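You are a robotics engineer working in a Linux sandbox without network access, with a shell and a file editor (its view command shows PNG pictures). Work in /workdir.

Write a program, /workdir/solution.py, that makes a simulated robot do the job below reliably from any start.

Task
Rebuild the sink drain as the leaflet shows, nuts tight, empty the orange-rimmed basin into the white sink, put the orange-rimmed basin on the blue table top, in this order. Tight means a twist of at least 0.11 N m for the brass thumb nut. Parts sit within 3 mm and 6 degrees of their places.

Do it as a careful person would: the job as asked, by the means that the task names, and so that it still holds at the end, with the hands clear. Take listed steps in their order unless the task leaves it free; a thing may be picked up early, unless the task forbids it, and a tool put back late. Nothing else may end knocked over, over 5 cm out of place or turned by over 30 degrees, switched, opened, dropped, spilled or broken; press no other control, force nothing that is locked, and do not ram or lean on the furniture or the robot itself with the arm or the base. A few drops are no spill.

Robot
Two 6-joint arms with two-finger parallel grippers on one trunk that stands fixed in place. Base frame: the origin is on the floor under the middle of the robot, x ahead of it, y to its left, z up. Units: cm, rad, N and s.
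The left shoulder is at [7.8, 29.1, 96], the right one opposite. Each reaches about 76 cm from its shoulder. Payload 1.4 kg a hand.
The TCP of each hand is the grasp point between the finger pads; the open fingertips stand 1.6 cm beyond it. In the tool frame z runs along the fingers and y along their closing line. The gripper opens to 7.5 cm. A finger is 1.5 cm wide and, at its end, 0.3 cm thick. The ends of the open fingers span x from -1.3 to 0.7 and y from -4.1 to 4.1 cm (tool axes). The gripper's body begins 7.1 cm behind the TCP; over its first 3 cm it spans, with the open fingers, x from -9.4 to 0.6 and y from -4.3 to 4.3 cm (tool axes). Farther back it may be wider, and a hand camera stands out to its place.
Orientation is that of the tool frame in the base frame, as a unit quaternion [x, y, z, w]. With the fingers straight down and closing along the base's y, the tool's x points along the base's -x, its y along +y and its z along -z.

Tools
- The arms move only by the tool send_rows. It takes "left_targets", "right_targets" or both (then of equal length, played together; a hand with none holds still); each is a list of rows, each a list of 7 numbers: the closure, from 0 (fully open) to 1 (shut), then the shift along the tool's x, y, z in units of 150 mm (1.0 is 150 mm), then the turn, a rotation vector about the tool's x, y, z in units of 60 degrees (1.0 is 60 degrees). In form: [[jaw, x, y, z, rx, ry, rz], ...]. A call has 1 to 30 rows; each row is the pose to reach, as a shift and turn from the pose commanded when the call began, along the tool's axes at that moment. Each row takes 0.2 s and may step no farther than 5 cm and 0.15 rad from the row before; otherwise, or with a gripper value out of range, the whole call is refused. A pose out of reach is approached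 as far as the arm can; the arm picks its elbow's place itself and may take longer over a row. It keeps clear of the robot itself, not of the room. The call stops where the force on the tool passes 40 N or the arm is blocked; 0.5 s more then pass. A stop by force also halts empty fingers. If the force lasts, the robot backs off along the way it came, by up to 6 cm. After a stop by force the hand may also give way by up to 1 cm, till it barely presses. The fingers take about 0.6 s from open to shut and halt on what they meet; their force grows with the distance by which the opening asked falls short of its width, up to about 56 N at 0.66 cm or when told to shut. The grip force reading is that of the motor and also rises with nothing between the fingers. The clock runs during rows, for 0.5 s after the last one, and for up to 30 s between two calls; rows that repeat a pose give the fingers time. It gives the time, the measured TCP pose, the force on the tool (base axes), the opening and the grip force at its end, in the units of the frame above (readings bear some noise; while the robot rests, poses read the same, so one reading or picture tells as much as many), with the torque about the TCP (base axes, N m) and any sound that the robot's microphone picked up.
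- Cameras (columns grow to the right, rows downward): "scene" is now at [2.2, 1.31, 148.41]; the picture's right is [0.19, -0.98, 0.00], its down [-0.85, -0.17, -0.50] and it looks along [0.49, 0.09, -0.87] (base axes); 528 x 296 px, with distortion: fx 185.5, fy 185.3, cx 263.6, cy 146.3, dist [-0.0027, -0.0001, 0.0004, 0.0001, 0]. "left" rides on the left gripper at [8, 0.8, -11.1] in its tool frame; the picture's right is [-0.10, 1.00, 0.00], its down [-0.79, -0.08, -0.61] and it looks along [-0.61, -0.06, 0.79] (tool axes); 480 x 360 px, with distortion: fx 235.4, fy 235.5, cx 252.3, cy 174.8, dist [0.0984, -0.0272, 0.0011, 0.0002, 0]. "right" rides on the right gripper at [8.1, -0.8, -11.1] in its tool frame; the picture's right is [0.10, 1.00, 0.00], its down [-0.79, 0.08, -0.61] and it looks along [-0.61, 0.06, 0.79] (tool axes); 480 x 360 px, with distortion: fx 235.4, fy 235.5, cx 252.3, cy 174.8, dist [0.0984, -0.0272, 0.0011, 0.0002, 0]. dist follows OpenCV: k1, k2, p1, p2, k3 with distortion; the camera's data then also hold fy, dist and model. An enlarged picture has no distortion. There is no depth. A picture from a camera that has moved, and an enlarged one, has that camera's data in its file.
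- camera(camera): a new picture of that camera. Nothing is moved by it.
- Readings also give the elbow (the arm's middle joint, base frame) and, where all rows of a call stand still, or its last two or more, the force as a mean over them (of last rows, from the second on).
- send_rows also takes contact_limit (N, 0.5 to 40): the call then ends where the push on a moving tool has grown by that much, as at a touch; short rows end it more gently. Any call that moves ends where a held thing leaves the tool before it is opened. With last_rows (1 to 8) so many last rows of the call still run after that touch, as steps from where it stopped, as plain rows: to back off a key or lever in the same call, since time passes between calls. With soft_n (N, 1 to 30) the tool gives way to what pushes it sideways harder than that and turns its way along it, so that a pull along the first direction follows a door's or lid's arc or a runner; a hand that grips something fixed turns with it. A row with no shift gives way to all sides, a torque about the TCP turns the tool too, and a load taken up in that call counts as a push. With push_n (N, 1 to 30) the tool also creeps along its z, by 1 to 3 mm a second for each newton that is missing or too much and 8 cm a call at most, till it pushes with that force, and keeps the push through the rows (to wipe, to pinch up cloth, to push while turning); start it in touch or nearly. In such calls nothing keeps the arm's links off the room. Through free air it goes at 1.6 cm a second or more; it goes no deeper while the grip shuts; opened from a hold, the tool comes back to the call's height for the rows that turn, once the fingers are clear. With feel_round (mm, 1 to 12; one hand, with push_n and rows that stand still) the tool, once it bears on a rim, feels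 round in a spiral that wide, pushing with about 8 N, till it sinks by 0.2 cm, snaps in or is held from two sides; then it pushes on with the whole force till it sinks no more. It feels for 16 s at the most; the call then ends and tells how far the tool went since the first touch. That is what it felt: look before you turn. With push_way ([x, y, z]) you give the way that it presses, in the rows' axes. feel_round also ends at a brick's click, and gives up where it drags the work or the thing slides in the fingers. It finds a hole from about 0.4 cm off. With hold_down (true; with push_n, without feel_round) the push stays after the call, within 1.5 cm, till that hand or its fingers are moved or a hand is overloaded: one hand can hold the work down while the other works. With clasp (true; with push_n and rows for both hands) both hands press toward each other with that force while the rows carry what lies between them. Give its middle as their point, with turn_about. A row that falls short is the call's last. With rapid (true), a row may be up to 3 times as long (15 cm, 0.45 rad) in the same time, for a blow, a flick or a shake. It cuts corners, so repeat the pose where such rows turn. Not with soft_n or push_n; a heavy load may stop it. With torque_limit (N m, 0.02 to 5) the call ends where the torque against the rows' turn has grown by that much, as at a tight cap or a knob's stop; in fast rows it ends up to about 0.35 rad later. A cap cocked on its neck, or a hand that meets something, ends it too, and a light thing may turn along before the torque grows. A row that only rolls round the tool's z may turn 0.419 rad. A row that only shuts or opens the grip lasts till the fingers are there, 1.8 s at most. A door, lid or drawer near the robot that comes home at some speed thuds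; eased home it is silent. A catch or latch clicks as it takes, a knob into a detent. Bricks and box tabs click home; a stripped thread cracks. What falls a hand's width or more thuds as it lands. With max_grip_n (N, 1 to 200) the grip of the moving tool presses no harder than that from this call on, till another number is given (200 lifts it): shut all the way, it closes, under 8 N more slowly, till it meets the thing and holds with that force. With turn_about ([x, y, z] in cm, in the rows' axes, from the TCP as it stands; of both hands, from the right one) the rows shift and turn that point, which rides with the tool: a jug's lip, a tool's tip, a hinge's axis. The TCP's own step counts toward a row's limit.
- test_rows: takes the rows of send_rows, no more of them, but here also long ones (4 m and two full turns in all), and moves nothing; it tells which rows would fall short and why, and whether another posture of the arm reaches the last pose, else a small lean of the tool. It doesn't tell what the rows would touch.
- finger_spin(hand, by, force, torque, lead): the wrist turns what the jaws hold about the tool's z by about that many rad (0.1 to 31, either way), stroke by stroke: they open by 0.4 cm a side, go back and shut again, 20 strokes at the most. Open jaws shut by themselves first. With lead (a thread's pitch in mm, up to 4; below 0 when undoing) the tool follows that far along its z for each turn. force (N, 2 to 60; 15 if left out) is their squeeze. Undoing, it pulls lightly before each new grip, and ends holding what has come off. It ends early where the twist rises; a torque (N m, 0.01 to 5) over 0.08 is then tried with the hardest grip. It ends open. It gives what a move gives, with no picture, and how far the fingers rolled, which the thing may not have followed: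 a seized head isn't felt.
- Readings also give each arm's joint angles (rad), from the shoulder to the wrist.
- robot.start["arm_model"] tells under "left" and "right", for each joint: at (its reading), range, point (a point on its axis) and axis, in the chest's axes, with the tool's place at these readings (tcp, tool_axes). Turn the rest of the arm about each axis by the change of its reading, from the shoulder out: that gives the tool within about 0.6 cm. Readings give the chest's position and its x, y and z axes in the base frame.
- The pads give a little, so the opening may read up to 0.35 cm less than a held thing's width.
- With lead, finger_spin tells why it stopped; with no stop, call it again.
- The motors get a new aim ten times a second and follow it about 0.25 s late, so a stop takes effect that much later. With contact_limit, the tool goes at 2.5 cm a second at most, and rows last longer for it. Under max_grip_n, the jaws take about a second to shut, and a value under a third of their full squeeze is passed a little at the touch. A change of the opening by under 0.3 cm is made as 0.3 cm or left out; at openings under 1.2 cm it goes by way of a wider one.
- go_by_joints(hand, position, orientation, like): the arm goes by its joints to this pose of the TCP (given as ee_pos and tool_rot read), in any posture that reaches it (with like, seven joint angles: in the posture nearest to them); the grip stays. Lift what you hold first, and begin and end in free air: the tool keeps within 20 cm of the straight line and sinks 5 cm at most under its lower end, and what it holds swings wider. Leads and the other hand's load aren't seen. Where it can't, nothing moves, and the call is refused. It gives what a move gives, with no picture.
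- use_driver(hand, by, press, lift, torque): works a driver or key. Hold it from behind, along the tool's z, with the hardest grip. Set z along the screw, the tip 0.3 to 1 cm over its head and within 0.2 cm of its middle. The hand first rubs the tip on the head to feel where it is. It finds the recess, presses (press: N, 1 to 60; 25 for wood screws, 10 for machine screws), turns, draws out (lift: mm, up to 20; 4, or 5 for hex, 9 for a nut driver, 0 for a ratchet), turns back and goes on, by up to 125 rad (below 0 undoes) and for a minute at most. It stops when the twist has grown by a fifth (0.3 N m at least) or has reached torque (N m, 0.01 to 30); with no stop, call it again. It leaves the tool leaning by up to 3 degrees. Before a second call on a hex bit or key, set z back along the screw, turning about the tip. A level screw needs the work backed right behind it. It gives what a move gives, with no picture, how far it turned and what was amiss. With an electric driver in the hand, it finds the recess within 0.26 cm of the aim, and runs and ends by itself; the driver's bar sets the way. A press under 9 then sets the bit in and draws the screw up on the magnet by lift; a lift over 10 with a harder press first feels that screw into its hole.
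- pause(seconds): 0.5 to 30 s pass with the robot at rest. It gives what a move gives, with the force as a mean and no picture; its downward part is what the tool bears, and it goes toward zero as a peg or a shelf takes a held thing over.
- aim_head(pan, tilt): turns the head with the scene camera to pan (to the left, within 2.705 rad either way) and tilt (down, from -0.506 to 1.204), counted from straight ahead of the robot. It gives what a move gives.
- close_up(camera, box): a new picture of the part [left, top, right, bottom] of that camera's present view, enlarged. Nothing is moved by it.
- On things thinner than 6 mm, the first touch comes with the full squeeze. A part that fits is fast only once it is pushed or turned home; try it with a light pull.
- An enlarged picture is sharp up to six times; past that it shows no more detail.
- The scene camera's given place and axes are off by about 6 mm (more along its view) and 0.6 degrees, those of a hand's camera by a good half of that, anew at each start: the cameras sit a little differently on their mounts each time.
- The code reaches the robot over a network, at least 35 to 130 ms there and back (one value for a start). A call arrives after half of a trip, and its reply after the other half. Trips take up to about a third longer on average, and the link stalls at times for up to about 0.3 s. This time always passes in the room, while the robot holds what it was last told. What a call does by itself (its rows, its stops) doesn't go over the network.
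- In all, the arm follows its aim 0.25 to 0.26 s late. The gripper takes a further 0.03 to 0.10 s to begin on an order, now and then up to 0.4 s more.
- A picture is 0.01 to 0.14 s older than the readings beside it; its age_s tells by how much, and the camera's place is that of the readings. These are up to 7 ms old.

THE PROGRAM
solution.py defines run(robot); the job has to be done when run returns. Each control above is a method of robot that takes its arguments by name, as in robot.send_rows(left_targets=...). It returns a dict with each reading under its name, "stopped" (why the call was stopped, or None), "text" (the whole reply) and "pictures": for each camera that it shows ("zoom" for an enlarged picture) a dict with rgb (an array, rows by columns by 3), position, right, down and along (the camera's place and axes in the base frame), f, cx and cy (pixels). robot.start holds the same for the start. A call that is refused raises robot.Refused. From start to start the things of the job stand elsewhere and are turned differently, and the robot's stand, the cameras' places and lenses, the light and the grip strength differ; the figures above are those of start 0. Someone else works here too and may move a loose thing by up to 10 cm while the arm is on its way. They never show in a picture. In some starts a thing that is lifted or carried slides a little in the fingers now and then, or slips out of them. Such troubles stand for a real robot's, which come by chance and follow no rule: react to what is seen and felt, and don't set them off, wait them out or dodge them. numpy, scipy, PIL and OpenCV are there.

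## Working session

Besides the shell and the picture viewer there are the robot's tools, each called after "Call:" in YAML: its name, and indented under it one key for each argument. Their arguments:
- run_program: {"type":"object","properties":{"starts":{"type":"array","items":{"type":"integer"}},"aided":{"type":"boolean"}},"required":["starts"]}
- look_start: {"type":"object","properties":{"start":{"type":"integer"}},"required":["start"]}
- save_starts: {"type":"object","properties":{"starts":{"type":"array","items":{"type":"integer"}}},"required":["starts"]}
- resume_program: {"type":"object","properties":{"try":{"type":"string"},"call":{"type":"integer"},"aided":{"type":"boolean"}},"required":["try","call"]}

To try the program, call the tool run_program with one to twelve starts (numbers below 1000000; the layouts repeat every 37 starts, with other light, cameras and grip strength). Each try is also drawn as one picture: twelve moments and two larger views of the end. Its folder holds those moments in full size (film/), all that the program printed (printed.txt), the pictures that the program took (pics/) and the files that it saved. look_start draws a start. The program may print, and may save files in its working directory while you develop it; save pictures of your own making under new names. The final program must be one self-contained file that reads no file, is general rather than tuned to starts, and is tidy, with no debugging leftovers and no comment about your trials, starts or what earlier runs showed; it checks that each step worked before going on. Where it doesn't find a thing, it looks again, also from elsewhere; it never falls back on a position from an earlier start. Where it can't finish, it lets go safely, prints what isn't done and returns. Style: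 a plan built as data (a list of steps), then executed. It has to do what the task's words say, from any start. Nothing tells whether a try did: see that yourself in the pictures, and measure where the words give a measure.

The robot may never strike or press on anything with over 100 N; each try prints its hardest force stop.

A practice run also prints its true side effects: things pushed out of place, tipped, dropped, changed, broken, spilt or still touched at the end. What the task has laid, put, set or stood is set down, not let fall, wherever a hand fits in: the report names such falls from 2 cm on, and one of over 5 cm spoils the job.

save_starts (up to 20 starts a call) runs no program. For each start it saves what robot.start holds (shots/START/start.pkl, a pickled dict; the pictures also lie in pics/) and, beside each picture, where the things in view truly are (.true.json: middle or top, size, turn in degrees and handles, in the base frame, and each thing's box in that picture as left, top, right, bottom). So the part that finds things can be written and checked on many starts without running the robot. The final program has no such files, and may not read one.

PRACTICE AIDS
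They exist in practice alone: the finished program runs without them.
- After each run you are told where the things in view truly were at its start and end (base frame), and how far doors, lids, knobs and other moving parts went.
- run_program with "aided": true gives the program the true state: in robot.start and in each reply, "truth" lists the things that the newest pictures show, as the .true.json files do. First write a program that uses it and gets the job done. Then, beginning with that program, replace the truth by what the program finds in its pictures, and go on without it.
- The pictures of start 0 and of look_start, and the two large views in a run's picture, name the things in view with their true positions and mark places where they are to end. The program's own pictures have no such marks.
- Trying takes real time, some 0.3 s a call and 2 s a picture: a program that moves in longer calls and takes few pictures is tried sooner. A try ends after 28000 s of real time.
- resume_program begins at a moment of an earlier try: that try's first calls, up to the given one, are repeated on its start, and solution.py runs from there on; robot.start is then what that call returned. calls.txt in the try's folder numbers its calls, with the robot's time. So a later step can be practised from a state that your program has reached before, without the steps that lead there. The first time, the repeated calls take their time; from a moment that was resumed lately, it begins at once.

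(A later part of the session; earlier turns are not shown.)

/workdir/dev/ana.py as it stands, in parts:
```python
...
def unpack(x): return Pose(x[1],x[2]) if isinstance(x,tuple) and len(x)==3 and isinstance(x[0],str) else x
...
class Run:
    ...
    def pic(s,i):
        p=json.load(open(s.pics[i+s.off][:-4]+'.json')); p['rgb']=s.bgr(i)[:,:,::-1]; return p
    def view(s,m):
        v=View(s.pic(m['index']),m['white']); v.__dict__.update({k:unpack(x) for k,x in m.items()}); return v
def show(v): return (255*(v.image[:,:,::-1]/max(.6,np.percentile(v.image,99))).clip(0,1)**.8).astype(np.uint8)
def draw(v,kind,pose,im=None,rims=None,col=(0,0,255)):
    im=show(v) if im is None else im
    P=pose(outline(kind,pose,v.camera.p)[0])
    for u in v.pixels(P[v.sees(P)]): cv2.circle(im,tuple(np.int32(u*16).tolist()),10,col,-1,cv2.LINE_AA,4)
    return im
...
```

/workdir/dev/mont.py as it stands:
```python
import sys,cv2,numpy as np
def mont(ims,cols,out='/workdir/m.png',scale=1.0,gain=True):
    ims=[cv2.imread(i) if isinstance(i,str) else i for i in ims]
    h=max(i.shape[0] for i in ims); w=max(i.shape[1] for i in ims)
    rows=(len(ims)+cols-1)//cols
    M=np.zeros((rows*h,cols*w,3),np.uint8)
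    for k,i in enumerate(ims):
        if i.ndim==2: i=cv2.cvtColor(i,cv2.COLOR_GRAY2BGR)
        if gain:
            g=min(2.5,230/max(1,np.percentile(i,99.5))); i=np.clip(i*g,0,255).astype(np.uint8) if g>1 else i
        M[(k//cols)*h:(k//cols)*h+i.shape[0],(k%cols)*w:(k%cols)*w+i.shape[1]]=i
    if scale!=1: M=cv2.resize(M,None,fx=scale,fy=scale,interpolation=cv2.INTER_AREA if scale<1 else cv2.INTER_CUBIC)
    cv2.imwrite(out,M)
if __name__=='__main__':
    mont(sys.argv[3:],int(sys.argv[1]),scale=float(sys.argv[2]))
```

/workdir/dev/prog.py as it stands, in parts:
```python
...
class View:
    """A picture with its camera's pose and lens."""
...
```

Call:
run_program:
  starts: [9,11,18,19,3,14,16,17]
  aided: true

```text
start 9: the program ran to its end; ended at 555 s after 257 calls; force stops 0; side effects: trap float is still touched; picture: runs/047_start9/film.png
truly, at the start (base frame, cm): teal trap cup middle [20.7, 32.9, 76.0], turned -152.0 degrees; orange float ball middle [20.3, 12.1, 75.1], turned 147.0 degrees; black seal ring middle [27.4, 11.5, 74.4], turned -89.0 degrees; blue dip funnel middle [45.1, 24.1, 75.7], turned 81.0 degrees; yellow hair sieve middle [40.5, 10.3, 74.7], turned 49.0 degrees; cream drain grate middle [36.8, 36.1, 75.1], turned -108.0 degrees; brass thumb nut middle [25.2, 19.5, 74.7], turned 179.0 degrees; brass thumb nut middle [27.7, 27.3, 74.7], turned 4.0 degrees; orange-rimmed basin middle [43.7, -50.5, 79.8], turned 29.0 degrees; blue table top top [47.9, -10.0, 74.0], turned -90.0 degrees; grey ball rest middle [20.9, 23.0, 74.2], turned -90.0 degrees
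truly, at the end (base frame, cm): teal trap cup middle [36.9, -10.0, 61.3], turned -107.0 degrees; orange float ball middle [15.9, -52.0, 96.4], turned 56.0 degrees; black seal ring middle [27.4, 11.5, 74.4], turned -89.0 degrees; blue dip funnel middle [45.1, 24.1, 75.7], turned 81.0 degrees; yellow hair sieve middle [40.5, 10.3, 74.7], turned 49.0 degrees; cream drain grate middle [36.8, 36.1, 75.1], turned -108.0 degrees; brass thumb nut middle [25.2, 19.5, 74.7], turned 179.0 degrees; brass thumb nut middle [27.7, 27.3, 74.7], turned 4.0 degrees; orange-rimmed basin middle [43.7, -50.5, 79.8], turned 29.0 degrees; blue table top top [47.9, -10.0, 74.0], turned -90.0 degrees; grey ball rest middle [20.9, 23.0, 74.2], turned -90.0 degrees
[256 548s p70] FAILED put in the float ball the ball was not found

start 11: the program ran to its end; ended at 1116 s after 522 calls; force stops 0; side effects: none; picture: runs/047_start11/film.png
truly, at the start (base frame, cm): teal trap cup middle [32.4, 35.2, 76.0], turned -114.0 degrees; orange float ball middle [21.4, 16.0, 75.1], turned 162.0 degrees; black seal ring middle [50.1, 42.0, 74.4], turned -57.0 degrees; blue dip funnel middle [27.3, 15.7, 75.7], turned 178.0 degrees; yellow hair sieve middle [43.0, 12.0, 74.7], turned 175.0 degrees; cream drain grate middle [49.3, 21.6, 75.1], turned -87.0 degrees; brass thumb nut middle [23.1, 32.2, 74.7], turned 64.0 degrees; brass thumb nut middle [33.9, 19.5, 74.7], turned -109.0 degrees; orange-rimmed basin middle [52.9, -44.6, 79.8], turned 176.0 degrees; blue table top top [52.9, -10.0, 74.0], turned -90.0 degrees; grey ball rest middle [25.9, 23.0, 74.2], turned -90.0 degrees
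truly, at the end (base frame, cm): teal trap cup middle [41.8, -10.0, 61.3], turned -149.0 degrees; orange float ball middle [41.8, -10.0, 60.8], turned 37.0 degrees; black seal ring middle [41.9, -10.2, 64.5], turned -132.0 degrees; blue dip funnel middle [42.0, -10.0, 64.0], turned 155.0 degrees; yellow hair sieve middle [41.9, -10.1, 65.5], turned 157.0 degrees; cream drain grate middle [41.9, -10.0, 67.5], turned -90.0 degrees; brass thumb nut middle [41.9, -13.9, 67.5], turned -30.0 degrees; brass thumb nut middle [41.9, -6.1, 67.5], turned -159.0 degrees; orange-rimmed basin middle [52.6, -45.2, 79.8], turned 173.0 degrees; blue table top top [52.9, -10.0, 74.0], turned -90.0 degrees; grey ball rest middle [25.9, 23.0, 74.2], turned -90.0 degrees
truly, parts that move: long wall tap lever turns from 0 (shut) to 80 (open) degrees: 0 at the start, 0 to 0 on the way, 0 at the end
[522 1115s p98] DONE

start 18: the program ran to its end; ended at 1053 s after 524 calls; force stops 0; side effects: none; picture: runs/047_start18/film.png
truly, at the start (base frame, cm): teal trap cup middle [33.6, 33.3, 76.0], turned 158.0 degrees; orange float ball middle [25.0, 48.6, 75.1], turned 151.0 degrees; black seal ring middle [48.1, 29.6, 74.4], turned 41.0 degrees; blue dip funnel middle [37.4, 49.8, 75.7], turned 16.0 degrees; yellow hair sieve middle [33.8, 41.2, 74.7], turned 97.0 degrees; cream drain grate middle [52.4, 44.2, 75.1], turned 15.0 degrees; brass thumb nut middle [20.9, 37.7, 74.7], turned 103.0 degrees; brass thumb nut middle [40.7, 36.3, 74.7], turned -129.0 degrees; orange-rimmed basin middle [39.5, -34.0, 79.8], turned -17.0 degrees; blue table top top [52.9, 5.0, 74.0], turned -90.0 degrees; grey ball rest middle [25.9, 38.0, 74.2], turned -90.0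 degrees
truly, at the end (base frame, cm): teal trap cup middle [41.9, 4.9, 61.3], turned 150.0 degrees; black seal ring middle [41.8, 5.1, 64.5], turned -16.0 degrees; blue dip funnel middle [41.9, 4.9, 64.0], turned -61.0 degrees; yellow hair sieve middle [41.9, 4.9, 65.5], turned 41.0 degrees; cream drain grate middle [41.9, 5.1, 67.5], turned -92.0 degrees; brass thumb nut middle [41.9, 1.1, 67.5], turned 98.0 degrees; brass thumb nut middle [41.9, 8.9, 67.5], turned 175.0 degrees; orange-rimmed basin middle [39.0, -34.8, 79.8], turned -20.0 degrees; blue table top top [52.9, 5.0, 74.0], turned -90.0 degrees; grey ball rest middle [25.9, 38.0, 74.2], turned -90.0 degrees
[524 1053s p94] DONE

start 19: the program ran to its end; ended at 1172 s after 547 calls; force stops 0; side effects: none; picture: runs/047_start19/film.png
truly, at the start (base frame, cm): teal trap cup middle [24.3, 34.7, 76.0], turned 168.0 degrees; orange float ball middle [34.0, 28.9, 75.1], turned 121.0 degrees; black seal ring middle [23.6, 14.4, 74.4], turned -109.0 degrees; blue dip funnel middle [33.7, 11.1, 75.7], turned -25.0 degrees; yellow hair sieve middle [47.5, 17.4, 74.7], turned -174.0 degrees; cream drain grate middle [48.3, 38.4, 75.1], turned -144.0 degrees; brass thumb nut middle [29.6, 40.9, 74.7], turned -169.0 degrees; brass thumb nut middle [21.3, 8.4, 74.7], turned -79.0 degrees; orange-rimmed basin middle [44.2, -48.0, 79.8], turned -124.0 degrees; blue table top top [52.9, -10.0, 74.0], turned -90.0 degrees; grey ball rest middle [25.9, 23.0, 74.2], turned -90.0 degrees
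truly, at the end (base frame, cm): teal trap cup middle [41.9, -9.9, 61.3], turned 67.0 degrees; orange float ball middle [41.8, -10.0, 60.8], turned 30.0 degrees; black seal ring middle [41.8, -10.0, 64.5], turned -159.0 degrees; blue dip funnel middle [41.9, -10.1, 64.0], turned -39.0 degrees; yellow hair sieve middle [42.1, -9.9, 65.5], turned 153.0 degrees; cream drain grate middle [42.0, -10.1, 67.5], turned 90.0 degrees; brass thumb nut middle [41.9, -13.9, 67.5], turned 117.0 degrees; brass thumb nut middle [41.9, -6.1, 67.5], turned 2.0 degrees; orange-rimmed basin middle [43.9, -48.6, 79.8], turned -127.0 degrees; blue table top top [52.9, -10.0, 74.0], turned -90.0 degrees; grey ball rest middle [25.9, 23.0, 74.2], turned -90.0 degrees
[547 1172s p99] DONE

start 3: the program ran to its end; ended at 977 s after 457 calls; force stops 0; side effects: spilled 3 ml or g; picture: runs/047_start3/film.png
truly, at the start (base frame, cm): teal trap cup middle [61.6, 38.9, 76.0], turned -179.0 degrees; orange float ball middle [43.9, 42.9, 75.1], turned -101.0 degrees; black seal ring middle [54.0, 30.4, 74.4], turned 64.0 degrees; blue dip funnel middle [24.5, 49.0, 75.7], turned 68.0 degrees; yellow hair sieve middle [41.6, 29.7, 74.7], turned -74.0 degrees; cream drain grate middle [59.8, 49.7, 75.1], turned -81.0 degrees; brass thumb nut middle [32.6, 47.4, 74.7], turned -66.0 degrees; brass thumb nut middle [49.5, 44.8, 74.7], turned 102.0 degrees; orange-rimmed basin middle [44.4, -35.7, 79.8], turned 111.0 degrees; blue table top top [57.9, 5.0, 74.0], turned -90.0 degrees; grey ball rest middle [30.9, 38.0, 74.2], turned -90.0 degrees
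truly, at the end (base frame, cm): teal trap cup middle [46.8, 5.0, 61.3], turned 147.0 degrees; orange float ball middle [46.9, 4.9, 60.8], turned -140.0 degrees; blue dip funnel middle [46.9, 4.8, 64.0], turned -56.0 degrees; yellow hair sieve middle [46.9, 4.8, 65.5], turned -156.0 degrees; cream drain grate middle [46.9, 4.9, 67.5], turned -89.0 degrees; brass thumb nut middle [46.9, 1.1, 67.5], turned -142.0 degrees; brass thumb nut middle [46.9, 8.9, 67.5], turned 14.0 degrees; orange-rimmed basin middle [44.3, -36.5, 79.8], turned 107.0 degrees; blue table top top [57.9, 5.0, 74.0], turned -90.0 degrees; grey ball rest middle [30.9, 38.0, 74.2], turned -90.0 degrees
[457 977s p90] DONE

start 14: the program ran to its end; ended at 1014 s after 481 calls; force stops 0; side effects: none; picture: runs/047_start14/film.png
truly, at the start (base frame, cm): teal trap cup middle [42.6, 25.5, 76.0], turned -172.0 degrees; orange float ball middle [57.8, 50.6, 75.1], turned 179.0 degrees; black seal ring middle [28.1, 26.0, 74.4], turned -123.0 degrees; blue dip funnel middle [50.8, 24.5, 75.7], turned -5.0 degrees; yellow hair sieve middle [30.7, 50.3, 74.7], turned -159.0 degrees; cream drain grate middle [41.9, 36.2, 75.1], turned -23.0 degrees; brass thumb nut middle [35.1, 25.4, 74.7], turned 61.0 degrees; brass thumb nut middle [42.0, 52.8, 74.7], turned -114.0 degrees; orange-rimmed basin middle [53.6, -36.3, 79.8], turned 169.0 degrees; blue table top top [57.9, 0.0, 74.0], turned -90.0 degrees; grey ball rest middle [30.9, 33.0, 74.2], turned -90.0 degrees
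truly, at the end (base frame, cm): teal trap cup middle [46.9, -0.1, 61.3], turned -178.0 degrees; orange float ball middle [46.7, 0.0, 60.8], turned 136.0 degrees; black seal ring middle [46.8, 0.0, 64.5], turned -138.0 degrees; blue dip funnel middle [46.9, -0.1, 64.0], turned -37.0 degrees; yellow hair sieve middle [46.8, -0.2, 65.5], turned 121.0 degrees; cream drain grate middle [46.9, 0.1, 67.5], turned -89.0 degrees; brass thumb nut middle [46.9, 3.9, 67.5], turned 20.0 degrees; brass thumb nut middle [46.9, -3.9, 67.5], turned 153.0 degrees; orange-rimmed basin middle [53.4, -36.4, 79.8], turned 168.0 degrees; blue table top top [57.9, 0.0, 74.0], turned -90.0 degrees; grey ball rest middle [30.9, 33.0, 74.2], turned -90.0 degrees
[481 1013s p90] DONE

start 16: the program ran to its end; ended at 869 s after 450 calls; force stops 0; side effects: none; picture: runs/047_start16/film.png
truly, at the start (base frame, cm): teal trap cup middle [45.8, 27.8, 76.0], turned 49.0 degrees; black seal ring middle [43.2, 17.7, 74.4], turned -112.0 degrees; blue dip funnel middle [51.7, 12.4, 75.7], turned -91.0 degrees; yellow hair sieve middle [43.5, 38.7, 74.7], turned 4.0 degrees; cream drain grate middle [56.6, 23.1, 75.1], turned 5.0 degrees; brass thumb nut middle [31.8, 8.4, 74.7], turned 138.0 degrees; brass thumb nut middle [58.3, 32.9, 74.7], turned -6.0 degrees; orange-rimmed basin middle [52.6, -47.2, 79.8], turned -164.0 degrees; blue table top top [62.9, -10.0, 74.0], turned -90.0 degrees; grey ball rest middle [35.9, 23.0, 74.2], turned -90.0 degrees
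truly, at the end (base frame, cm): teal trap cup middle [51.9, -10.0, 61.3], turned 29.0 degrees; black seal ring middle [52.0, -10.1, 64.5], turned -99.0 degrees; blue dip funnel middle [51.9, -10.0, 64.0], turned -110.0 degrees; yellow hair sieve middle [51.9, -10.2, 65.5], turned -103.0 degrees; cream drain grate middle [51.8, -9.9, 67.5], turned -91.0 degrees; brass thumb nut middle [51.9, -6.1, 67.5], turned 21.0 degrees; brass thumb nut middle [53.7, -13.1, 67.5], turned -23.0 degrees; orange-rimmed basin middle [52.6, -47.2, 79.8], turned -164.0 degrees; blue table top top [62.9, -10.0, 74.0], turned -90.0 degrees; grey ball rest middle [35.9, 23.0, 74.2], turned -90.0 degrees
truly, parts that move: long wall tap lever turns from 0 (shut) to 80 (open) degrees: 0 at the start, 0 to 0 on the way, 0 at the end
[448 862s p83] FAILED tighten the second nut the nut is not between the fingers

start 17: the program ran to its end; ended at 1084 s after 498 calls; force stops 0; side effects: none; picture: runs/047_start17/film.png
truly, at the start (base frame, cm): teal trap cup middle [39.5, 50.1, 76.0], turned 70.0 degrees; orange float ball middle [26.2, 3.9, 75.5], turned -119.0 degrees; black seal ring middle [30.2, 19.0, 74.4], turned 134.0 degrees; blue dip funnel middle [45.5, 19.9, 75.7], turned -81.0 degrees; yellow hair sieve middle [58.5, 16.5, 74.7], turned 14.0 degrees; cream drain grate middle [54.1, 40.6, 75.1], turned 153.0 degrees; brass thumb nut middle [50.8, 26.8, 74.7], turned -169.0 degrees; brass thumb nut middle [37.0, 13.5, 74.7], turned -174.0 degrees; orange-rimmed basin middle [48.8, -46.6, 79.8], turned -20.0 degrees; blue table top top [57.9, -5.0, 74.0], turned -90.0 degrees; grey ball rest middle [30.9, 28.0, 74.2], turned -90.0 degrees
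truly, at the end (base frame, cm): teal trap cup middle [47.0, -5.0, 61.3], turned 33.0 degrees; orange float ball middle [46.8, -5.2, 60.8], turned -169.0 degrees; black seal ring middle [47.0, -5.0, 64.5], turned 107.0 degrees; blue dip funnel middle [46.9, -5.1, 64.0], turned -107.0 degrees; yellow hair sieve middle [46.9, -5.0, 65.5], turned -23.0 degrees; cream drain grate middle [46.9, -5.1, 67.5], turned 91.0 degrees; brass thumb nut middle [46.9, -8.9, 67.5], turned 133.0 degrees; brass thumb nut middle [46.9, -1.1, 67.5], turned 93.0 degrees; orange-rimmed basin middle [48.8, -47.0, 79.8], turned -23.0 degrees; blue table top top [57.9, -5.0, 74.0], turned -90.0 degrees; grey ball rest middle [30.9, 28.0, 74.2], turned -90.0 degrees
truly, parts that move: long wall tap lever turns from 0 (shut) to 80 (open) degrees: 0 at the start, 0 to 0 on the way, 0 at the end
[498 1083s p90] DONE
```

```bash
cd /workdir/runs; grep -v "fit#" 047_start9/lines.txt | sed -n '/put in the float ball/,$p' | cut -c1-200 | grep -v "^.*creep" | head -60; echo; grep -h TROUBLE 047_start*/lines.txt | cut -c1-150 | head -0; for s in 11 18 19 3 14 16 17; do echo "== $s"; grep -E "TROUBLE|>> |set_aside" 047_start$s/lines.txt | grep -v "torque\|twist" | cut -c1-170; done
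```

```text
[80 136s p25] ===== put in the float ball
[83 143s p26] survey grate[37.  35.9] sieve[40.7 10.1] funnel[45.3 23.9] ring[27.6 11.3] ball[20.5 11.9] nut[25.4 19.4] nut[28.  27.2] ball[20.3 12.1 75.1] y147.0 t0
[83 143s p26] > take  ball 4 [ 36.95 -10.1   67.  ]
[83 143s p26] < best_hand  ball P[20.49 11.91 74.  ] t0.00 [ 36.95 -10.1   67.  ] = (R (2.30 0.44 -0.25))  ball[20.3 12.1 75.1] y147.0 t0
[86 156s p27] < sight_part R ball P[20.49 11.91 74.  ] t0.00 1.00 = P[20.33 12.09 74.47] t0.00  ball[20.3 12.1 75.1] y147.0 t0
[90 159s p28] < sight_part R ball P[20.33 12.09 74.47] t0.00 0.30 = P[20.19 12.2  74.43] t0.00  ball[20.3 12.1 75.1] y147.0 t0
[94 164s p28] set_gap r 1.60 -> 2.02 55N ball[20.2 12.2 75.1] y147.0 t2
[96 165s p29] sight_held False p29 moved [0. 0. 0.] held [20.28 12.06 75.92] ax[0.2 0.5] yaw 0.1 ball[20.1 12.  76.4] y147.0 t2
[96 165s p29] < take = R  ball[20.1 12.  76.4] y147.0 t2
[96 165s p29] > lower_in  R [0. 0. 0.] 0.17 -4.30
[100 172s p30] sight_held True p30 moved [ 0.35 -0.   -0.05] held [ 37.01 -10.62  69.25] ax[-0.1 -0.2] yaw 9.9 ball[ 37.  -10.6  70.2] y131.0 t20
[100 172s p30] < sight_drain  R p30 [ 36.95 -10.1   67.  ] = [ 36.8  -10.01  66.96]  ball[ 37.  -10.6  70.2] y131.0 t20
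[103 174s p31] sight_held True p31 moved [-0.    0.01  0.02] held [ 36.76 -10.1   68.22] ax[ 0.1 -0. ] yaw 9.9 ball[ 36.8 -10.1  69.1] y131.0 t20
[103 174s p31] < sight_drain  R p31 [ 36.8  -10.01  66.96] = [ 36.8  -10.    67.03]  ball[ 36.8 -10.1  69.1] y131.0 t20
[104 175s p31] > lower_to R f 0.90 -4.30
[112 183s p31] < lower_to = None  ball[36.9 -9.9 63.9] y131.0 t20
[115 185s p31] < lower_in = None  ball[ 36.5 -10.   63.6] y131.0 t20
[115 185s p31] > let_go  R 73.00
[116 187s p31] set_gap r 1.95 -> 2.07 12N ball[ 36.5 -10.   63.6] y131.0 t20
[117 188s p31] set_gap r 2.35 -> 2.14 0N ball[ 36.5 -10.   63.6] y131.0 t20
[118 189s p31] set_gap r 1.20 -> 2.02 50N ball[ 36.5 -10.1  63.5] y130.0 t20
[119 191s p31] < let_go = None  ball[ 36.2 -10.3  72.8] y131.0 t19
[122 195s p32] < sight_drain  R p32 [ 36.95 -10.1   67.  ] = [ 36.8  -10.04  67.09]  ball[39.7 -7.5 69.7] y154.0 t10
[122 195s p32] < sight_in_drain  R ball [0. 0. 0.] = P[3.2  2.87 8.18] t0.08  ball[39.7 -7.5 69.7] y154.0 t10
[122 195s p32] TROUBLE the ball is not seated ball[39.7 -7.5 69.7] y154.0 t10
[122 195s p32] > let_go  L 96.40
[122 195s p32] < let_go = None  ball[39.7 -7.5 69.7] y154.0 t10
[122 195s p32] > let_go  R 71.33
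[123 196s p32] < let_go = None  ball[39.6 -7.5 71.2] y154.0 t10
[126 204s p33] survey grate[37.  35.9] sieve[40.7 10.1] funnel[45.3 23.9] ring[27.6 11.3] nut[25.4 19.4] nut[28.  27.2] ball[ 15.9 -52.2  96.4] y56.0 t14
[130 215s p34] < sight_drain  R p34 [ 36.95 -10.1   67.  ] = [ 36.81 -10.08  67.09]  ball[39.5 -7.5 69.5] y154.0 t11
[130 215s p34] < sight_in_drain  R ball [0. 0. 0.] = None  ball[39.5 -7.5 69.5] y154.0 t11
[147 256s p39] TROUBLE the ball was not found ball[ 15.9 -51.8  96.4] y56.0 t14
[147 256s p39] > let_go  L 83.87
[148 259s p39] < let_go = None  ball[ 15.9 -51.8  96.4] y56.0 t14
[148 259s p39] > let_go  R 96.40
[148 259s p39] < let_go = None  ball[ 15.9 -51.8  96.4] y56.0 t14
[150 266s p40] survey grate[37.  35.9] sieve[40.7 10.1] funnel[45.3 23.9] ring[27.6 11.3] nut[25.4 19.4] nut[28.  27.2] ball[ 15.9 -51.8  96.4] y56.0 t14
[154 277s p41] < sight_drain  R p41 [ 36.95 -10.1   67.  ] = [ 36.82 -10.06  67.1 ]  ball[39.5 -7.6 69.8] y154.0 t10
[154 277s p41] < sight_in_drain  R ball [0. 0. 0.] = None  ball[39.5 -7.6 69.8] y154.0 t10
[171 319s p46] TROUBLE the ball was not found ball[ 15.6 -51.8  96.7] y56.0 t14
[171 319s p46] > let_go  L 83.87
[172 322s p46] < let_go = None  ball[ 15.6 -51.8  96.7] y56.0 t14
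[172 322s p46] > let_go  R 96.40
[172 322s p46] < let_go = None  ball[ 15.6 -51.8  96.7] y56.0 t14
[174 329s p47] survey grate[37.  35.9] sieve[40.7 10.1] funnel[45.3 23.9] ring[27.6 11.3] nut[25.4 19.4] nut[28.  27.2] ball[ 15.6 -51.8  96.7] y56.0 t14
[178 340s p48] < sight_drain  R p48 [ 36.95 -10.1   67.  ] = [ 36.84 -10.05  67.08]  ball[39.5 -7.5 69.6] y154.0 t10
[178 340s p48] < sight_in_drain  R ball [0. 0. 0.] = P[3.03 2.86 8.01] t0.07  ball[39.5 -7.5 69.6] y154.0 t10
[178 340s p48] > take  ball 6 [ 36.95 -10.1   67.  ]
[178 340s p48] < best_hand  ball P[39.98 -7.25 67.71] t0.00 [ 36.95 -10.1   67.  ] = (L (0.00 -0.83 0.35))  ball[39.5 -7.5 69.6] y154.0 t10
[183 360s p49] < sight_part L ball P[39.98 -7.25 67.71] t0.00 1.00 = None  ball[ 16.  -51.9  96.8] y56.0 t14
[183 360s p49] TROUBLE the ball is not where it was seen ball[ 16.  -51.9  96.8] y56.0 t14
[183 360s p49] > let_go  L 75.11
[184 361s p49] < let_go = None  ball[ 16.  -51.9  96.8] y56.0 t14
[184 361s p49] > let_go  R 96.40
[184 361s p49] < let_go = None  ball[ 16.  -51.9  96.8] y56.0 t14
[186 368s p50] survey grate[37.  35.9] sieve[40.7 10.1] funnel[45.3 23.9] ring[27.6 11.3] nut[25.4 19.4] nut[28.  27.2] ball[ 16.  -51.9  96.8] y56.0 t14
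[190 379s p51] < sight_drain  R p51 [ 36.95 -10.1   67.  ] = [ 36.84 -10.05  67.07]  ball[39.5 -7.5 69.8] y154.0 t11
[190 379s p51] < sight_in_drain  R ball [0. 0. 0.] = None  ball[39.5 -7.5 69.8] y154.0 t11
[207 421s p56] TROUBLE the ball was not found ball[ 15.9 -51.8  96.5] y56.0 t14

== 11
[84 149s p26] TROUBLE the ball is not where it was seen ball[21.4 16.  75.1] y162.0 t0
[98 182s p29]   >> send_rows right hand out of reach, approached as far as the arm can: row 1 (row 1: the arm would meet the robot's body; short by 0.7 cm and 0.0 rad)
[98 182s p29] TROUBLE the right hand was stopped ball[21.4 16.  75.1] y162.0 t0
[240 391s p55] TROUBLE the sieve is not where it was seen sieve[36.6 13.2 74.7] y177.0 t0
== 18
== 19
[183 295s p39] TROUBLE the ring is not where it was seen ring[23.6 14.4 74.4] y-109.0 t0
[321 505s p70] TROUBLE the nut is not where it was seen nut[29.6 40.9 74.7] y-169.0 t0 nut2[21.3  8.4 74.7] y-79.0 t0
[415 804s p80] TROUBLE the nut is not where it was seen nut[33.9 34.4 74.7] y-152.0 t0 nut2[41.9 -6.1 67.5] y2.0 t0
== 3
[186 288s p48] TROUBLE the sieve is not where it was seen sieve[37.1 33.8 74.7] y-74.0 t0
== 14
== 16
[134 238s p35] TROUBLE the ring is not where it was seen ring[43.2 17.7 74.4] y-112.0 t0
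[245 403s p53] TROUBLE the sieve slipped out of the fingers sieve[59.8 17.5 74.7] y-24.0 t0
[448 862s p83] TROUBLE the nut is not between the fingers nut[51.9 -6.1 67.5] y21.0 t0 nut2[ 53.7 -13.1  67.5] y-23.0 t0
== 17
```

```bash
cd /workdir/runs && grep -v "fit#" 047_start16/lines.txt | sed -n '/put on the second nut/,$p' | cut -c1-260 | head -70
```

```text
[395 775s p75] ===== put on the second nut
[398 782s p76] survey nut[58.5 32.6] nut[51.9 -6.1 67.5] y21.0 t0 nut2[58.3 32.9 74.7] y-6.0 t0
[398 782s p76] > take  nut 0 [ 52.13 -15.06  67.  ]
[398 782s p76] < best_hand  nut P[58.47 32.62 74.  ] t0.00 [ 52.13 -15.06  67.  ] = (L (0.48 0.05 0.65))  nut[51.9 -6.1 67.5] y21.0 t0 nut2[58.3 32.9 74.7] y-6.0 t0
[401 790s p77] < sight_part L nut P[58.47 32.62 74.  ] t0.00 1.00 = P[58.03 31.95 73.67] t0.02  nut[51.9 -6.1 67.5] y21.0 t0 nut2[58.3 32.9 74.7] y-6.0 t0
[402 792s p77] creep l tip [58.59 32.59 77.8 ] miss [-0.27 -0.02 -0.53] F [1. 1. 0.] gap 3.25  nut[51.9 -6.1 67.5] y21.0 t0 nut2[58.3 32.9 74.7] y-6.0 t0
[403 793s p77] creep l tip [58.4  32.25 76.57] miss [-0.06  0.07 -0.1 ] F [-3. -0.  0.] gap 3.25  nut[51.9 -6.1 67.5] y21.0 t0 nut2[58.3 32.9 74.7] y-6.0 t0
[404 794s p77] creep l tip [58.45 32.11 76.08] miss [-0.11  0.01 -0.21] F [ 0. -0.  1.] gap 3.25  nut[51.9 -6.1 67.5] y21.0 t0 nut2[58.3 32.9 74.7] y-6.0 t0
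[405 794s p78] < sight_part L nut P[58.03 31.95 73.67] t0.02 0.30 = P[58.04 31.92 73.71] t0.02  nut[51.9 -6.1 67.5] y21.0 t0 nut2[58.3 32.9 74.7] y-6.0 t0
[406 795s p78] creep l tip [58.35 32.08 75.32] miss [-0.01 -0.14  0.09] F [-1. -0.  1.] gap 3.25  nut[51.9 -6.1 67.5] y21.0 t0 nut2[58.3 32.9 74.7] y-6.0 t0
[407 796s p78] creep l tip [58.42 31.94 74.3 ] miss [-0.07 -0.    0.02] F [0. 0. 2.] gap 3.25  nut[51.9 -6.1 67.5] y21.0 t0 nut2[58.3 32.9 74.7] y-6.0 t0
[408 798s p78] set_gap l 1.15 -> 1.61 31N nut[51.9 -6.1 67.5] y21.0 t0 nut2[58.3 33.  74.7] y1.0 t1
[410 800s p79] sight_held True p79 moved [-0.11  0.03 -0.04] held [57.56 31.92 75.11] ax[ 1.4 -0.6] yaw 0.0 nut[51.9 -6.1 67.5] y21.0 t0 nut2[57.8 32.9 76. ] y1.0 t1
[410 800s p79] < take = L  nut[51.9 -6.1 67.5] y21.0 t0 nut2[57.8 32.9 76. ] y1.0 t1
[410 800s p79] > lower_in  L [ 0.  -3.9  0. ] -0.77 0.40
[412 806s p79] creep l tip [ 52.98 -14.73  71.22] miss [-0.15 -0.02 -0.39] F [1. 0. 0.] gap 1.61 held [ 52.77 -14.48  70.74] ax[ 0.3 -0.3] nut[51.9 -6.1 67.5] y21.0 t0 nut2[ 52.6 -13.2  71.1] y-46.0 t1
[413 807s p79] creep l tip [ 52.67 -14.82  70.  ] miss [ 0.03 -0.08  0.24] F [ 2. -1. -0.] gap 1.61 held [ 52.46 -14.57  69.51] ax[ 0.2 -0.2] nut[51.9 -6.1 67.5] y21.0 t0 nut2[ 52.3 -13.3  69.9] y-46.0 t1
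[414 807s p80] sight_held True p80 moved [-0.   -0.01  0.03] held [ 52.47 -14.59  69.49] ax[ 0.3 -0.1] yaw -47.1 nut[51.9 -6.1 67.5] y21.0 t0 nut2[ 52.3 -13.3  69.9] y-46.0 t1
[414 807s p80] < sight_drain  L p80 [ 52.13 -11.16  67.  ] = [ 52.31 -11.7   66.58]  nut[51.9 -6.1 67.5] y21.0 t0 nut2[ 52.3 -13.3  69.9] y-46.0 t1
[415 809s p80] creep l tip [ 52.91 -15.51  69.48] miss [-0.18 -0.06 -0.14] F [-5.  5.  1.] gap 1.61 held [ 52.72 -15.28  68.97] ax[-0. -0.] nut[51.9 -6.1 67.5] y21.0 t0 nut2[ 52.5 -14.1  69.4] y-46.0 t0
[416 810s p80] creep l tip [ 52.65 -15.69  69.  ] miss [-0.03 -0.   -0.06] F [-1.  1. -0.] gap 1.61 held [ 52.46 -15.46  68.49] ax[ 0.  -0.2] nut[51.9 -6.1 67.5] y21.0 t0 nut2[ 52.3 -14.1  68.9] y-47.0 t0
[417 810s p81] sight_held True p81 moved [-0.01 -0.    0.02] held [ 52.48 -15.48  68.48] ax[ 0.1 -0.2] yaw -47.0 nut[51.9 -6.1 67.5] y21.0 t0 nut2[ 52.3 -14.1  68.9] y-47.0 t0
[417 810s p81] < sight_drain  L p81 [ 52.31 -11.7   66.58] = [ 52.29 -11.69  66.61]  nut[51.9 -6.1 67.5] y21.0 t0 nut2[ 52.3 -14.1  68.9] y-47.0 t0
[418 811s p81] creep l tip [ 52.54 -15.79  68.69] miss [-0.07 -0.   -0.06] F [-4.  4.  2.] gap 1.61 held [ 52.36 -15.58  68.17] ax[-0. -0.] nut[51.9 -6.1 67.5] y21.0 t0 nut2[ 52.1 -14.3  68.6] y-46.0 t0
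[418 811s p81] > lower_to L f 1.50 0.40
[419 812s p81] creep l tip [ 52.66 -15.91  68.69] miss [-0.19  0.12 -0.56] F [-3.  4.  3.] gap 1.61 held [ 52.48 -15.7   68.17] ax[-0.3  0.2] nut[51.9 -6.1 67.5] y21.0 t0 nut2[ 52.3 -14.4  68.6] y-46.0 t0
[419 812s p81] < lower_to = 1.56  nut[51.9 -6.1 67.5] y21.0 t0 nut2[ 52.3 -14.4  68.6] y-46.0 t0
[421 814s p81] creep l tip [ 52.27 -15.73  69.62] miss [-0.07 -0.06  0.07] F [-2.  1.  0.] gap 1.61 held [ 52.09 -15.52  69.1 ] ax[-0.1  0. ] nut[51.9 -6.1 67.5] y21.0 t0 nut2[ 51.8 -14.3  69.5] y-46.0 t0
[422 815s p81] creep l tip [ 52.06 -15.76  69.17] miss [ 0.14 -0.04  0.12] F [ 1. -1.  1.] gap 1.61 held [ 51.89 -15.55  68.65] ax[ 0.  -0.2] nut[51.9 -6.1 67.5] y21.0 t0 nut2[ 51.7 -14.3  69.1] y-46.0 t0
[423 816s p81] creep l tip [ 52.17 -15.81  68.88] miss [0.04 0.01 0.06] F [-1.  2.  1.] gap 1.61 held [ 51.99 -15.6   68.36] ax[ 0.  -0.2] nut[51.9 -6.1 67.5] y21.0 t0 nut2[ 51.7 -14.3  68.8] y-46.0 t0
[423 816s p81] > lower_to L f 1.81 0.40
[424 817s p81] creep l tip [ 52.23 -15.9   68.68] miss [-0.03  0.11 -0.24] F [-1.  1.  1.] gap 1.61 held [ 52.05 -15.69  68.16] ax[-0.1  0. ] nut[51.9 -6.1 67.5] y21.0 t0 nut2[ 51.8 -14.4  68.6] y-46.0 t0
[425 818s p81] creep l tip [ 52.52 -16.18  68.74] miss [-0.33  0.39 -0.79] F [ 2. -0.  2.] gap 1.61 held [ 52.35 -15.98  68.21] ax[-0.8  0.7] nut[51.9 -6.1 67.5] y21.0 t0 nut2[ 52.1 -14.7  68.6] y-46.0 t1
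[425 818s p81] < lower_to = 1.60  nut[51.9 -6.1 67.5] y21.0 t0 nut2[ 52.1 -14.7  68.6] y-46.0 t1
[427 820s p81] creep l tip [ 52.25 -15.56  69.22] miss [ 0.5  -0.23  0.51] F [-0. -0.  0.] gap 1.61 held [ 52.07 -15.35  68.7 ] ax[ 0.3 -0.3] nut[51.9 -6.1 67.5] y21.0 t0 nut2[ 51.7 -14.2  69. ] y-45.0 t0
[428 821s p81] creep l tip [ 52.61 -15.89  69.45] miss [ 0.14  0.1  -0.11] F [-2.  1.  1.] gap 1.61 held [ 52.43 -15.68  68.93] ax[-0.1 -0. ] nut[51.9 -6.1 67.5] y21.0 t0 nut2[ 52.  -14.6  69.3] y-45.0 t1
[429 822s p81] creep l tip [ 52.67 -15.81  68.94] miss [0.07 0.02 0.05] F [-5.  4.  0.] gap 1.61 held [ 52.49 -15.6   68.42] ax[ 0.  -0.1] nut[51.9 -6.1 67.5] y21.0 t0 nut2[ 52.1 -14.5  68.8] y-45.0 t1
[429 822s p81] > lower_to L f 1.85 0.40
[430 823s p81] creep l tip [ 52.79 -15.79  68.79] miss [-0.05 -0.   -0.3 ] F [-1.  1.  1.] gap 1.61 held [ 52.61 -15.58  68.27] ax[-0.1 -0. ] nut[51.9 -6.1 67.5] y21.0 t0 nut2[ 52.2 -14.5  68.6] y-45.0 t1
[431 824s p81] creep l tip [ 53.02 -16.14  68.43] miss [-0.29  0.35 -0.45] F [-0.  2.  1.] gap 1.61 held [ 52.85 -15.93  67.91] ax[-0.7  0.6] nut[51.9 -6.1 67.5] y21.0 t0 nut2[ 52.5 -14.8  68.3] y-45.0 t2
[432 825s p81] creep l tip [ 53.05 -16.12  67.91] miss [-0.32  0.34 -0.37] F [-0. -1.  0.] gap 1.61 held [ 52.88 -15.92  67.38] ax[-1.1  1. ] nut[51.9 -6.1 67.5] y21.0 t0 nut2[ 52.5 -14.8  67.7] y-45.0 t2
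[432 825s p81] < lower_to = None  nut[51.9 -6.1 67.5] y21.0 t0 nut2[ 52.5 -14.8  67.7] y-45.0 t2
[432 825s p81] < lower_in = None  nut[51.9 -6.1 67.5] y21.0 t0 nut2[ 52.5 -14.8  67.7] y-45.0 t2
[432 825s p81] > let_go  L 73.00
[433 826s p81] set_gap l 3.20 -> 3.19 0N nut[51.9 -6.1 67.5] y21.0 t0 nut2[ 52.6 -14.8  67.5] y-46.0 t0
[434 828s p81] < let_go = None  nut[51.9 -6.1 67.5] y21.0 t0 nut2[ 52.6 -14.8  67.5] y-46.0 t0
[435 828s p82] < sight_drain  L p82 [ 52.13 -11.16  67.  ] = [ 52.62 -11.76  66.4 ]  nut[51.9 -6.1 67.5] y21.0 t0 nut2[ 52.6 -14.8  67.5] y-46.0 t0
[435 828s p82] < sight_in_drain  L nut [ 0.  -3.9  0. ] = P[ 0.36 -0.21  0.41] t0.00  nut[51.9 -6.1 67.5] y21.0 t0 nut2[ 52.6 -14.8  67.5] y-46.0 t0
[435 828s p82] CHECK 13 call 435
[435 828s p82] ===== tighten the second nut
[435 828s p82] < best_stroke  [ 52.13 -15.06  66.7 ] = (R 0.30 (1.71 1.61 1.51 1.41 1.31 1.21))  nut[51.9 -6.1 67.5] y21.0 t0 nut2[ 52.6 -14.8  67.5] y-46.0 t0
[440 846s p82] creep r tip [ 52.53 -15.45  70.8 ] miss [-0.15 -0.05 -0.4 ] F [-1. -1.  1.] gap 3.22  nut[51.9 -6.1 67.5] y21.0 t0 nut2[ 52.6 -14.8  67.5] y-46.0 t0
[441 848s p82] creep r tip [ 52.4  -15.22  69.84] miss [-0.11 -0.05 -0.14] F [-4. -1.  1.] gap 3.22  nut[51.9 -6.1 67.5] y21.0 t0 nut2[ 52.6 -14.8  67.5] y-46.0 t0
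[442 848s p83] < sight_drain  R p83 [ 52.13 -11.16  67.  ] = [ 52.02 -11.    66.93]  nut[51.9 -6.1 67.5] y21.0 t0 nut2[ 52.6 -14.8  67.5] y-46.0 t0
[443 849s p83] creep r tip [ 52.22 -14.94  69.2 ] miss [-0.1  -0.03 -0.16] F [ 2. -0. -0.] gap 3.22  nut[51.9 -6.1 67.5] y21.0 t0 nut2[ 52.6 -14.8  67.5] y-46.0 t0
[444 850s p83] creep r tip [ 52.15 -14.82  68.65] miss [-0.07 -0.05 -0.21] F [-1. -0.  1.] gap 3.22  nut[51.9 -6.1 67.5] y21.0 t0 nut2[ 52.6 -14.8  67.5] y-45.0 t0
[445 851s p83] creep r tip [ 52.16 -14.85  68.61] miss [-0.08 -0.03 -0.77] F [-0. -0.  4.] gap 3.22  nut[51.9 -6.1 67.5] y21.0 t0 nut2[ 52.6 -14.8  67.5] y-45.0 t0
[447 855s p83] creep r tip [ 52.4  -15.31  68.54] miss [-0.39  0.48 -0.71] F [-2. -2.  4.] gap 3.22  nut[51.9 -6.1 67.5] y21.0 t0 nut2[ 53.9 -13.8  67.5] y-20.0 t0
[448 862s p83] stroke True heading -1.08 gap 0.00 grip 0 T [-0.01, -0.01, 0.04] F [ 1. -2.  1.] z 67.74 nut[51.9 -6.1 67.5] y21.0 t0 nut2[ 53.7 -13.1  67.5] y-23.0 t0
[448 862s p83] TROUBLE the nut is not between the fingers nut[51.9 -6.1 67.5] y21.0 t0 nut2[ 53.7 -13.1  67.5] y-23.0 t0
[448 862s p83] FAILED tighten the second nut the nut is not between the fingers
[448 862s p83] > set_basin_down 
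[448 862s p83] < set_basin_down = None  nut[51.9 -6.1 67.5] y21.0 t0 nut2[ 53.7 -13.1  67.5] y-23.0 t0
```

```bash
cd /workdir/dev && cat ana.py | head -60; grep -E "p26 |p29 " ../runs/047_start11/lines.txt | grep -E "fit#|sight_part|best_hand" | cut -c1-200; grep -B6 "TROUBLE the ring" ../runs/047_start19/lines.txt | cut -c1-200;  grep -B6 "TROUBLE the nut" ../runs/047_start19/lines.txt | cut -c1-200; grep -B6 "TROUBLE the ring" ../runs/047_start16/lines.txt | cut -c1-200; grep "fit#.* p29 " ../runs/047_start9/lines.txt;  grep "fit#.* p8[0-3] " ../runs/047_start16/lines.txt
```

```text
from prog import *
import pickle,glob,json,sys,os
from mont import mont
np.set_printoptions(precision=2,suppress=True,linewidth=200)
def unpack(x): return Pose(x[1],x[2]) if isinstance(x,tuple) and len(x)==3 and isinstance(x[0],str) else x
def rundir(d):
    a=str(d).split('.'); return glob.glob('/workdir/runs/%03d_start%s'%(int(a[0]),a[1] if len(a)>1 else '*'))[0]
class Run:
    def __init__(s,d=-1):
        s.dir=rundir(d)
        s.__dict__.update(pickle.load(open(s.dir+'/log.pkl','rb'))); s.pics=sorted(glob.glob(s.dir+'/pics/*.png'),key=lambda f:int(os.path.basename(f).split('_')[0]))
        s.off=len(s.pics)-getattr(s,'npic',len(s.pics))
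    def bgr(s,i): return cv2.imread(s.pics[i+s.off])
    def pic(s,i):
        p=json.load(open(s.pics[i+s.off][:-4]+'.json')); p['rgb']=s.bgr(i)[:,:,::-1]; return p
    def view(s,m):
        v=View(s.pic(m['index']),m['white']); v.__dict__.update({k:unpack(x) for k,x in m.items()}); return v
def show(v): return (255*(v.image[:,:,::-1]/max(.6,np.percentile(v.image,99))).clip(0,1)**.8).astype(np.uint8)
def draw(v,kind,pose,im=None,rims=None,col=(0,0,255)):
    im=show(v) if im is None else im
    P=pose(outline(kind,pose,v.camera.p)[0])
    for u in v.pixels(P[v.sees(P)]): cv2.circle(im,tuple(np.int32(u*16).tolist()),10,col,-1,cv2.LINE_AA,4)
    return im
def pics(R,idx,cols=4,scale=0.7):
    ims=[]
    for i in idx:
        F=[f for f in R.fits if f['view']['index']==i]
        if F:
            v=R.view(F[-1]['view']); im=show(v); last={f['kind']:f for f in F}
            for f in last.values(): draw(R.view(f['view']),f['kind'],unpack(f['pose']),im,f['rims'] and [Rim(*r) for r in f['rims']],(0,0,255) if f['support']>.6 else (255,0,255))
        else: im=show(View(R.pic(i)))
        cv2.putText(im,str(i),(3,22),0,0.8,(0,255,0),2); ims.append(im)
    mont(ims,cols,scale=scale,gain=False)
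if __name__=='__main__':
    pics(Run(sys.argv[1]),eval('np.r_[%s]'%sys.argv[2]),int(sys.argv[3]) if len(sys.argv)>3 else 4,float(sys.argv[4]) if len(sys.argv)>4 else 0.7)
      fit#29 p26 ball at [21.43 17.61 74.55] d [ 1.52 -0.2   0.55] tilt [ 0.3 -0. ] sup 0.50 seen 1.00 err 0.36
      fit#30 p26 ball at [21.33 17.61 74.65] d [ 1.42 -0.2   0.65] tilt [12.4 -1.6] sup 0.52 seen 1.00 err 0.35
      fit#32 p29 ball at [21.53 17.86 74.58] d [-0.06  0.04 -0.01] tilt [ 0.1 -0.1] sup 0.69 seen 1.00 err 0.29
[180 293s p38] creep r tip [23.98 14.96 77.76] miss [-0.12  0.09 -0.12] F [-1. -2.  0.] gap 2.52  ring[23.6 14.4 74.4] y-109.0 t0
[181 294s p38] creep r tip [23.81 15.18 77.09] miss [-0.19 -0.04 -0.25] F [-2. -3.  2.] gap 2.52  ring[23.6 14.4 74.4] y-109.0 t0
[182 295s p38] creep r tip [23.49 15.29 76.36] miss [-0.05 -0.08 -0.12] F [ 0. -0. -0.] gap 2.52  ring[23.6 14.4 74.4] y-109.0 t0
      fit#46 p39 ring at [23.56 15.24 74.59] d [0.02 0.06 0.1 ] tilt [ 0.1 -0.3] sup 0.54 seen 0.95 err 0.18
      fit#47 p39 ring at [23.56 15.24 74.59] d [0.02 0.06 0.11] tilt [ 0.1 -0.3] sup 0.54 seen 0.95 err 0.20
[183 295s p39] < sight_part R ring P[23.54 15.18 74.49] t0.03 0.30 = None  ring[23.6 14.4 74.4] y-109.0 t0
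[183 295s p39] TROUBLE the ring is not where it was seen ring[23.6 14.4 74.4] y-109.0 t0
[318 494s p69] survey nut[21.2  9. ] nut[29.3 41.9] nut[29.6 40.9 74.7] y-169.0 t0 nut2[21.3  8.4 74.7] y-79.0 t0
[318 494s p69] > take  nut 0 [42.11 -5.58 67.  ]
[318 494s p69] < best_hand  nut P[21.16  9.   74.  ] t0.00 [42.11 -5.58 67.  ] = (R (2.89 2.20 0.70))  nut[29.6 40.9 74.7] y-169.0 t0 nut2[21.3  8.4 74.7] y-79.0 t0
      fit#97 p70 nut at [21.37  9.13 73.82] d [-0.33  0.34 -0.18] tilt [-0.2 -1.3] sup 0.50 seen 1.00 err 0.41
      fit#98 p70 nut at [21.75  8.83 73.99] d [ 0.05  0.04 -0.01] tilt [-21.5  14.6] sup 0.40 seen 1.00 err 0.26
[321 505s p70] < sight_part R nut P[21.16  9.   74.  ] t0.00 1.00 = None  nut[29.6 40.9 74.7] y-169.0 t0 nut2[21.3  8.4 74.7] y-79.0 t0
[321 505s p70] TROUBLE the nut is not where it was seen nut[29.6 40.9 74.7] y-169.0 t0 nut2[21.3  8.4 74.7] y-79.0 t0
--
[413 799s p79] survey nut[29.3 41.9] nut[29.6 40.9 74.7] y-169.0 t0 nut2[41.9 -6.1 67.5] y2.0 t0
[413 799s p79] > take  nut 0 [ 42.11 -13.38  67.  ]
[413 799s p79] < best_hand  nut P[29.3  41.94 74.  ] t0.00 [ 42.11 -13.38  67.  ] = (L (0.07 0.87 0.40))  nut[29.6 40.9 74.7] y-169.0 t0 nut2[41.9 -6.1 67.5] y2.0 t0
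      fit#112 p80 nut at [29.3  41.94 74.  ] d [0. 0. 0.] tilt [0. 0.] sup 0.00 seen 0.00 err inf
      fit#113 p80 nut at [29.3  41.94 74.  ] d [0. 0. 0.] tilt [0. 0.] sup 0.00 seen 0.00 err inf
[415 804s p80] < sight_part L nut P[29.3  41.94 74.  ] t0.00 1.00 = None  nut[33.9 34.4 74.7] y-152.0 t0 nut2[41.9 -6.1 67.5] y2.0 t0
[415 804s p80] TROUBLE the nut is not where it was seen nut[33.9 34.4 74.7] y-152.0 t0 nut2[41.9 -6.1 67.5] y2.0 t0
[131 236s p34] creep r tip [44.3  16.82 77.88] miss [ 0.12 -0.1  -0.14] F [-2. -1.  0.] gap 2.54  ring[43.2 17.7 74.4] y-112.0 t0
[132 237s p34] creep r tip [44.33 17.01 77.22] miss [-0.11 -0.14 -0.29] F [-1. -1.  1.] gap 2.54  ring[43.2 17.7 74.4] y-112.0 t0
[133 238s p34] creep r tip [44.21 16.97 76.53] miss [-0.15  0.03 -0.2 ] F [-0. -0.  0.] gap 2.54  ring[43.2 17.7 74.4] y-112.0 t0
      fit#42 p35 ring at [43.69 16.92 74.63] d [-0.1   0.03  0.05] tilt [ 0.  -0.6] sup 0.58 seen 0.95 err 0.19
      fit#43 p35 ring at [43.69 16.92 74.63] d [-0.1   0.03  0.05] tilt [ 0.  -0.6] sup 0.59 seen 0.95 err 0.21
[134 238s p35] < sight_part R ring P[43.79 16.9  74.58] t0.02 0.30 = None  ring[43.2 17.7 74.4] y-112.0 t0
[134 238s p35] TROUBLE the ring is not where it was seen ring[43.2 17.7 74.4] y-112.0 t0
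      fit#30 p29 ball at [20.28 12.14 75.93] d [0. 0. 0.] tilt [0.2 0.5] sup 0.00 seen 0.00 err inf
      fit#31 p29 ball at [20.03 12.04 75.98] d [-0.26 -0.1   0.05] tilt [0.2 0.5] sup 0.29 seen 0.71 err 0.27
      fit#113 p80 nut at [ 52.48 -14.54  69.41] d [ 0.01 -0.02 -0.02] tilt [ 0.2 -0.1] sup 0.97 seen 0.81 err 0.16
      fit#114 p80 nut at [ 52.48 -14.55  69.41] d [ 0.01 -0.03 -0.02] tilt [0.4 0.1] sup 1.00 seen 0.81 err 0.17
      fit#115 p80 flange at [ 52.31 -11.7   66.58] d [ 0.18 -0.54 -0.42] tilt [0.6 1.5] sup 0.57 seen 0.86 err 0.24
      fit#116 p81 nut at [ 52.5  -15.42  68.41] d [ 0.02 -0.02 -0.01] tilt [ 0.  -0.1] sup 0.99 seen 0.81 err 0.11
      fit#117 p81 nut at [ 52.52 -15.44  68.41] d [ 0.03 -0.04 -0.02] tilt [-0.1  0.2] sup 0.97 seen 0.81 err 0.13
      fit#118 p81 flange at [ 52.29 -11.69  66.61] d [-0.01  0.01  0.03] tilt [0.5 1.4] sup 0.58 seen 0.88 err 0.27
      fit#119 p82 flange at [ 52.62 -11.76  66.4 ] d [ 0.49 -0.6  -0.6 ] tilt [0.4 0.7] sup 0.56 seen 0.69 err 0.43
      fit#120 p82 nut at [ 52.69 -15.57  66.71] d [0.07 0.09 0.01] tilt [ 0.7 -0.4] sup 0.52 seen 1.00 err 0.42
      fit#121 p82 nut at [ 52.98 -15.87  67.11] d [ 0.36 -0.21 -0.19] tilt [-0.1  0. ] sup 0.92 seen 1.00 err 0.12
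      fit#122 p82 nut at [ 52.99 -15.88  67.1 ] d [ 0.37 -0.22 -0.42] tilt [-0.  0.] sup 0.90 seen 1.00 err 0.10
      fit#123 p82 nut at [ 52.63 -15.06  66.88] d [ 0.01  0.59 -0.87] tilt [ 19.9 -20.9] sup 0.61 seen 1.00 err 0.32
      fit#124 p82 nut at [ 53.03 -15.92  67.07] d [-0.46  0.54  0.07] tilt [-0.2  0.1] sup 0.90 seen 1.00 err 0.10
      fit#125 p83 flange at [ 52.02 -11.    66.93] d [-0.11  0.16 -0.07] tilt [-0.1  0.1] sup 0.79 seen 0.92 err 0.10
```

```bash
cd /workdir/dev && cat > mm.py <<'EOF'
# mm.py cols scale RUN.START:i,j ...
from ana import *
ims=[]
for a in sys.argv[3:]:
    r,idx=a.split(':'); R=Run(r)
    for i in map(int,idx.split(',')):
        F=[f for f in R.fits if f['view']['index']==i]
        if F:
            v=R.view(F[-1]['view']); im=show(v); best={}
            for f in F:
                if f['kind'] not in best or f['support']>best[f['kind']]['support']: best[f['kind']]=f
            for f in best.values(): draw(R.view(f['view']),f['kind'],unpack(f['pose']),im,None,(0,0,255) if f['support']>.6 else (255,0,255))
        else: im=show(View(R.pic(i)))
        cv2.putText(im,'%s:%d'%(r,i),(3,22),0,0.7,(0,255,0),2); ims.append(im)
mont(ims,int(sys.argv[1]),scale=float(sys.argv[2]),gain=False)
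EOF
python3 mm.py 3 1.0 47.11:26 47.19:39,70 47.16:35,81,82 47.9:29,31 47.16:83
```

```text
(no output)
```

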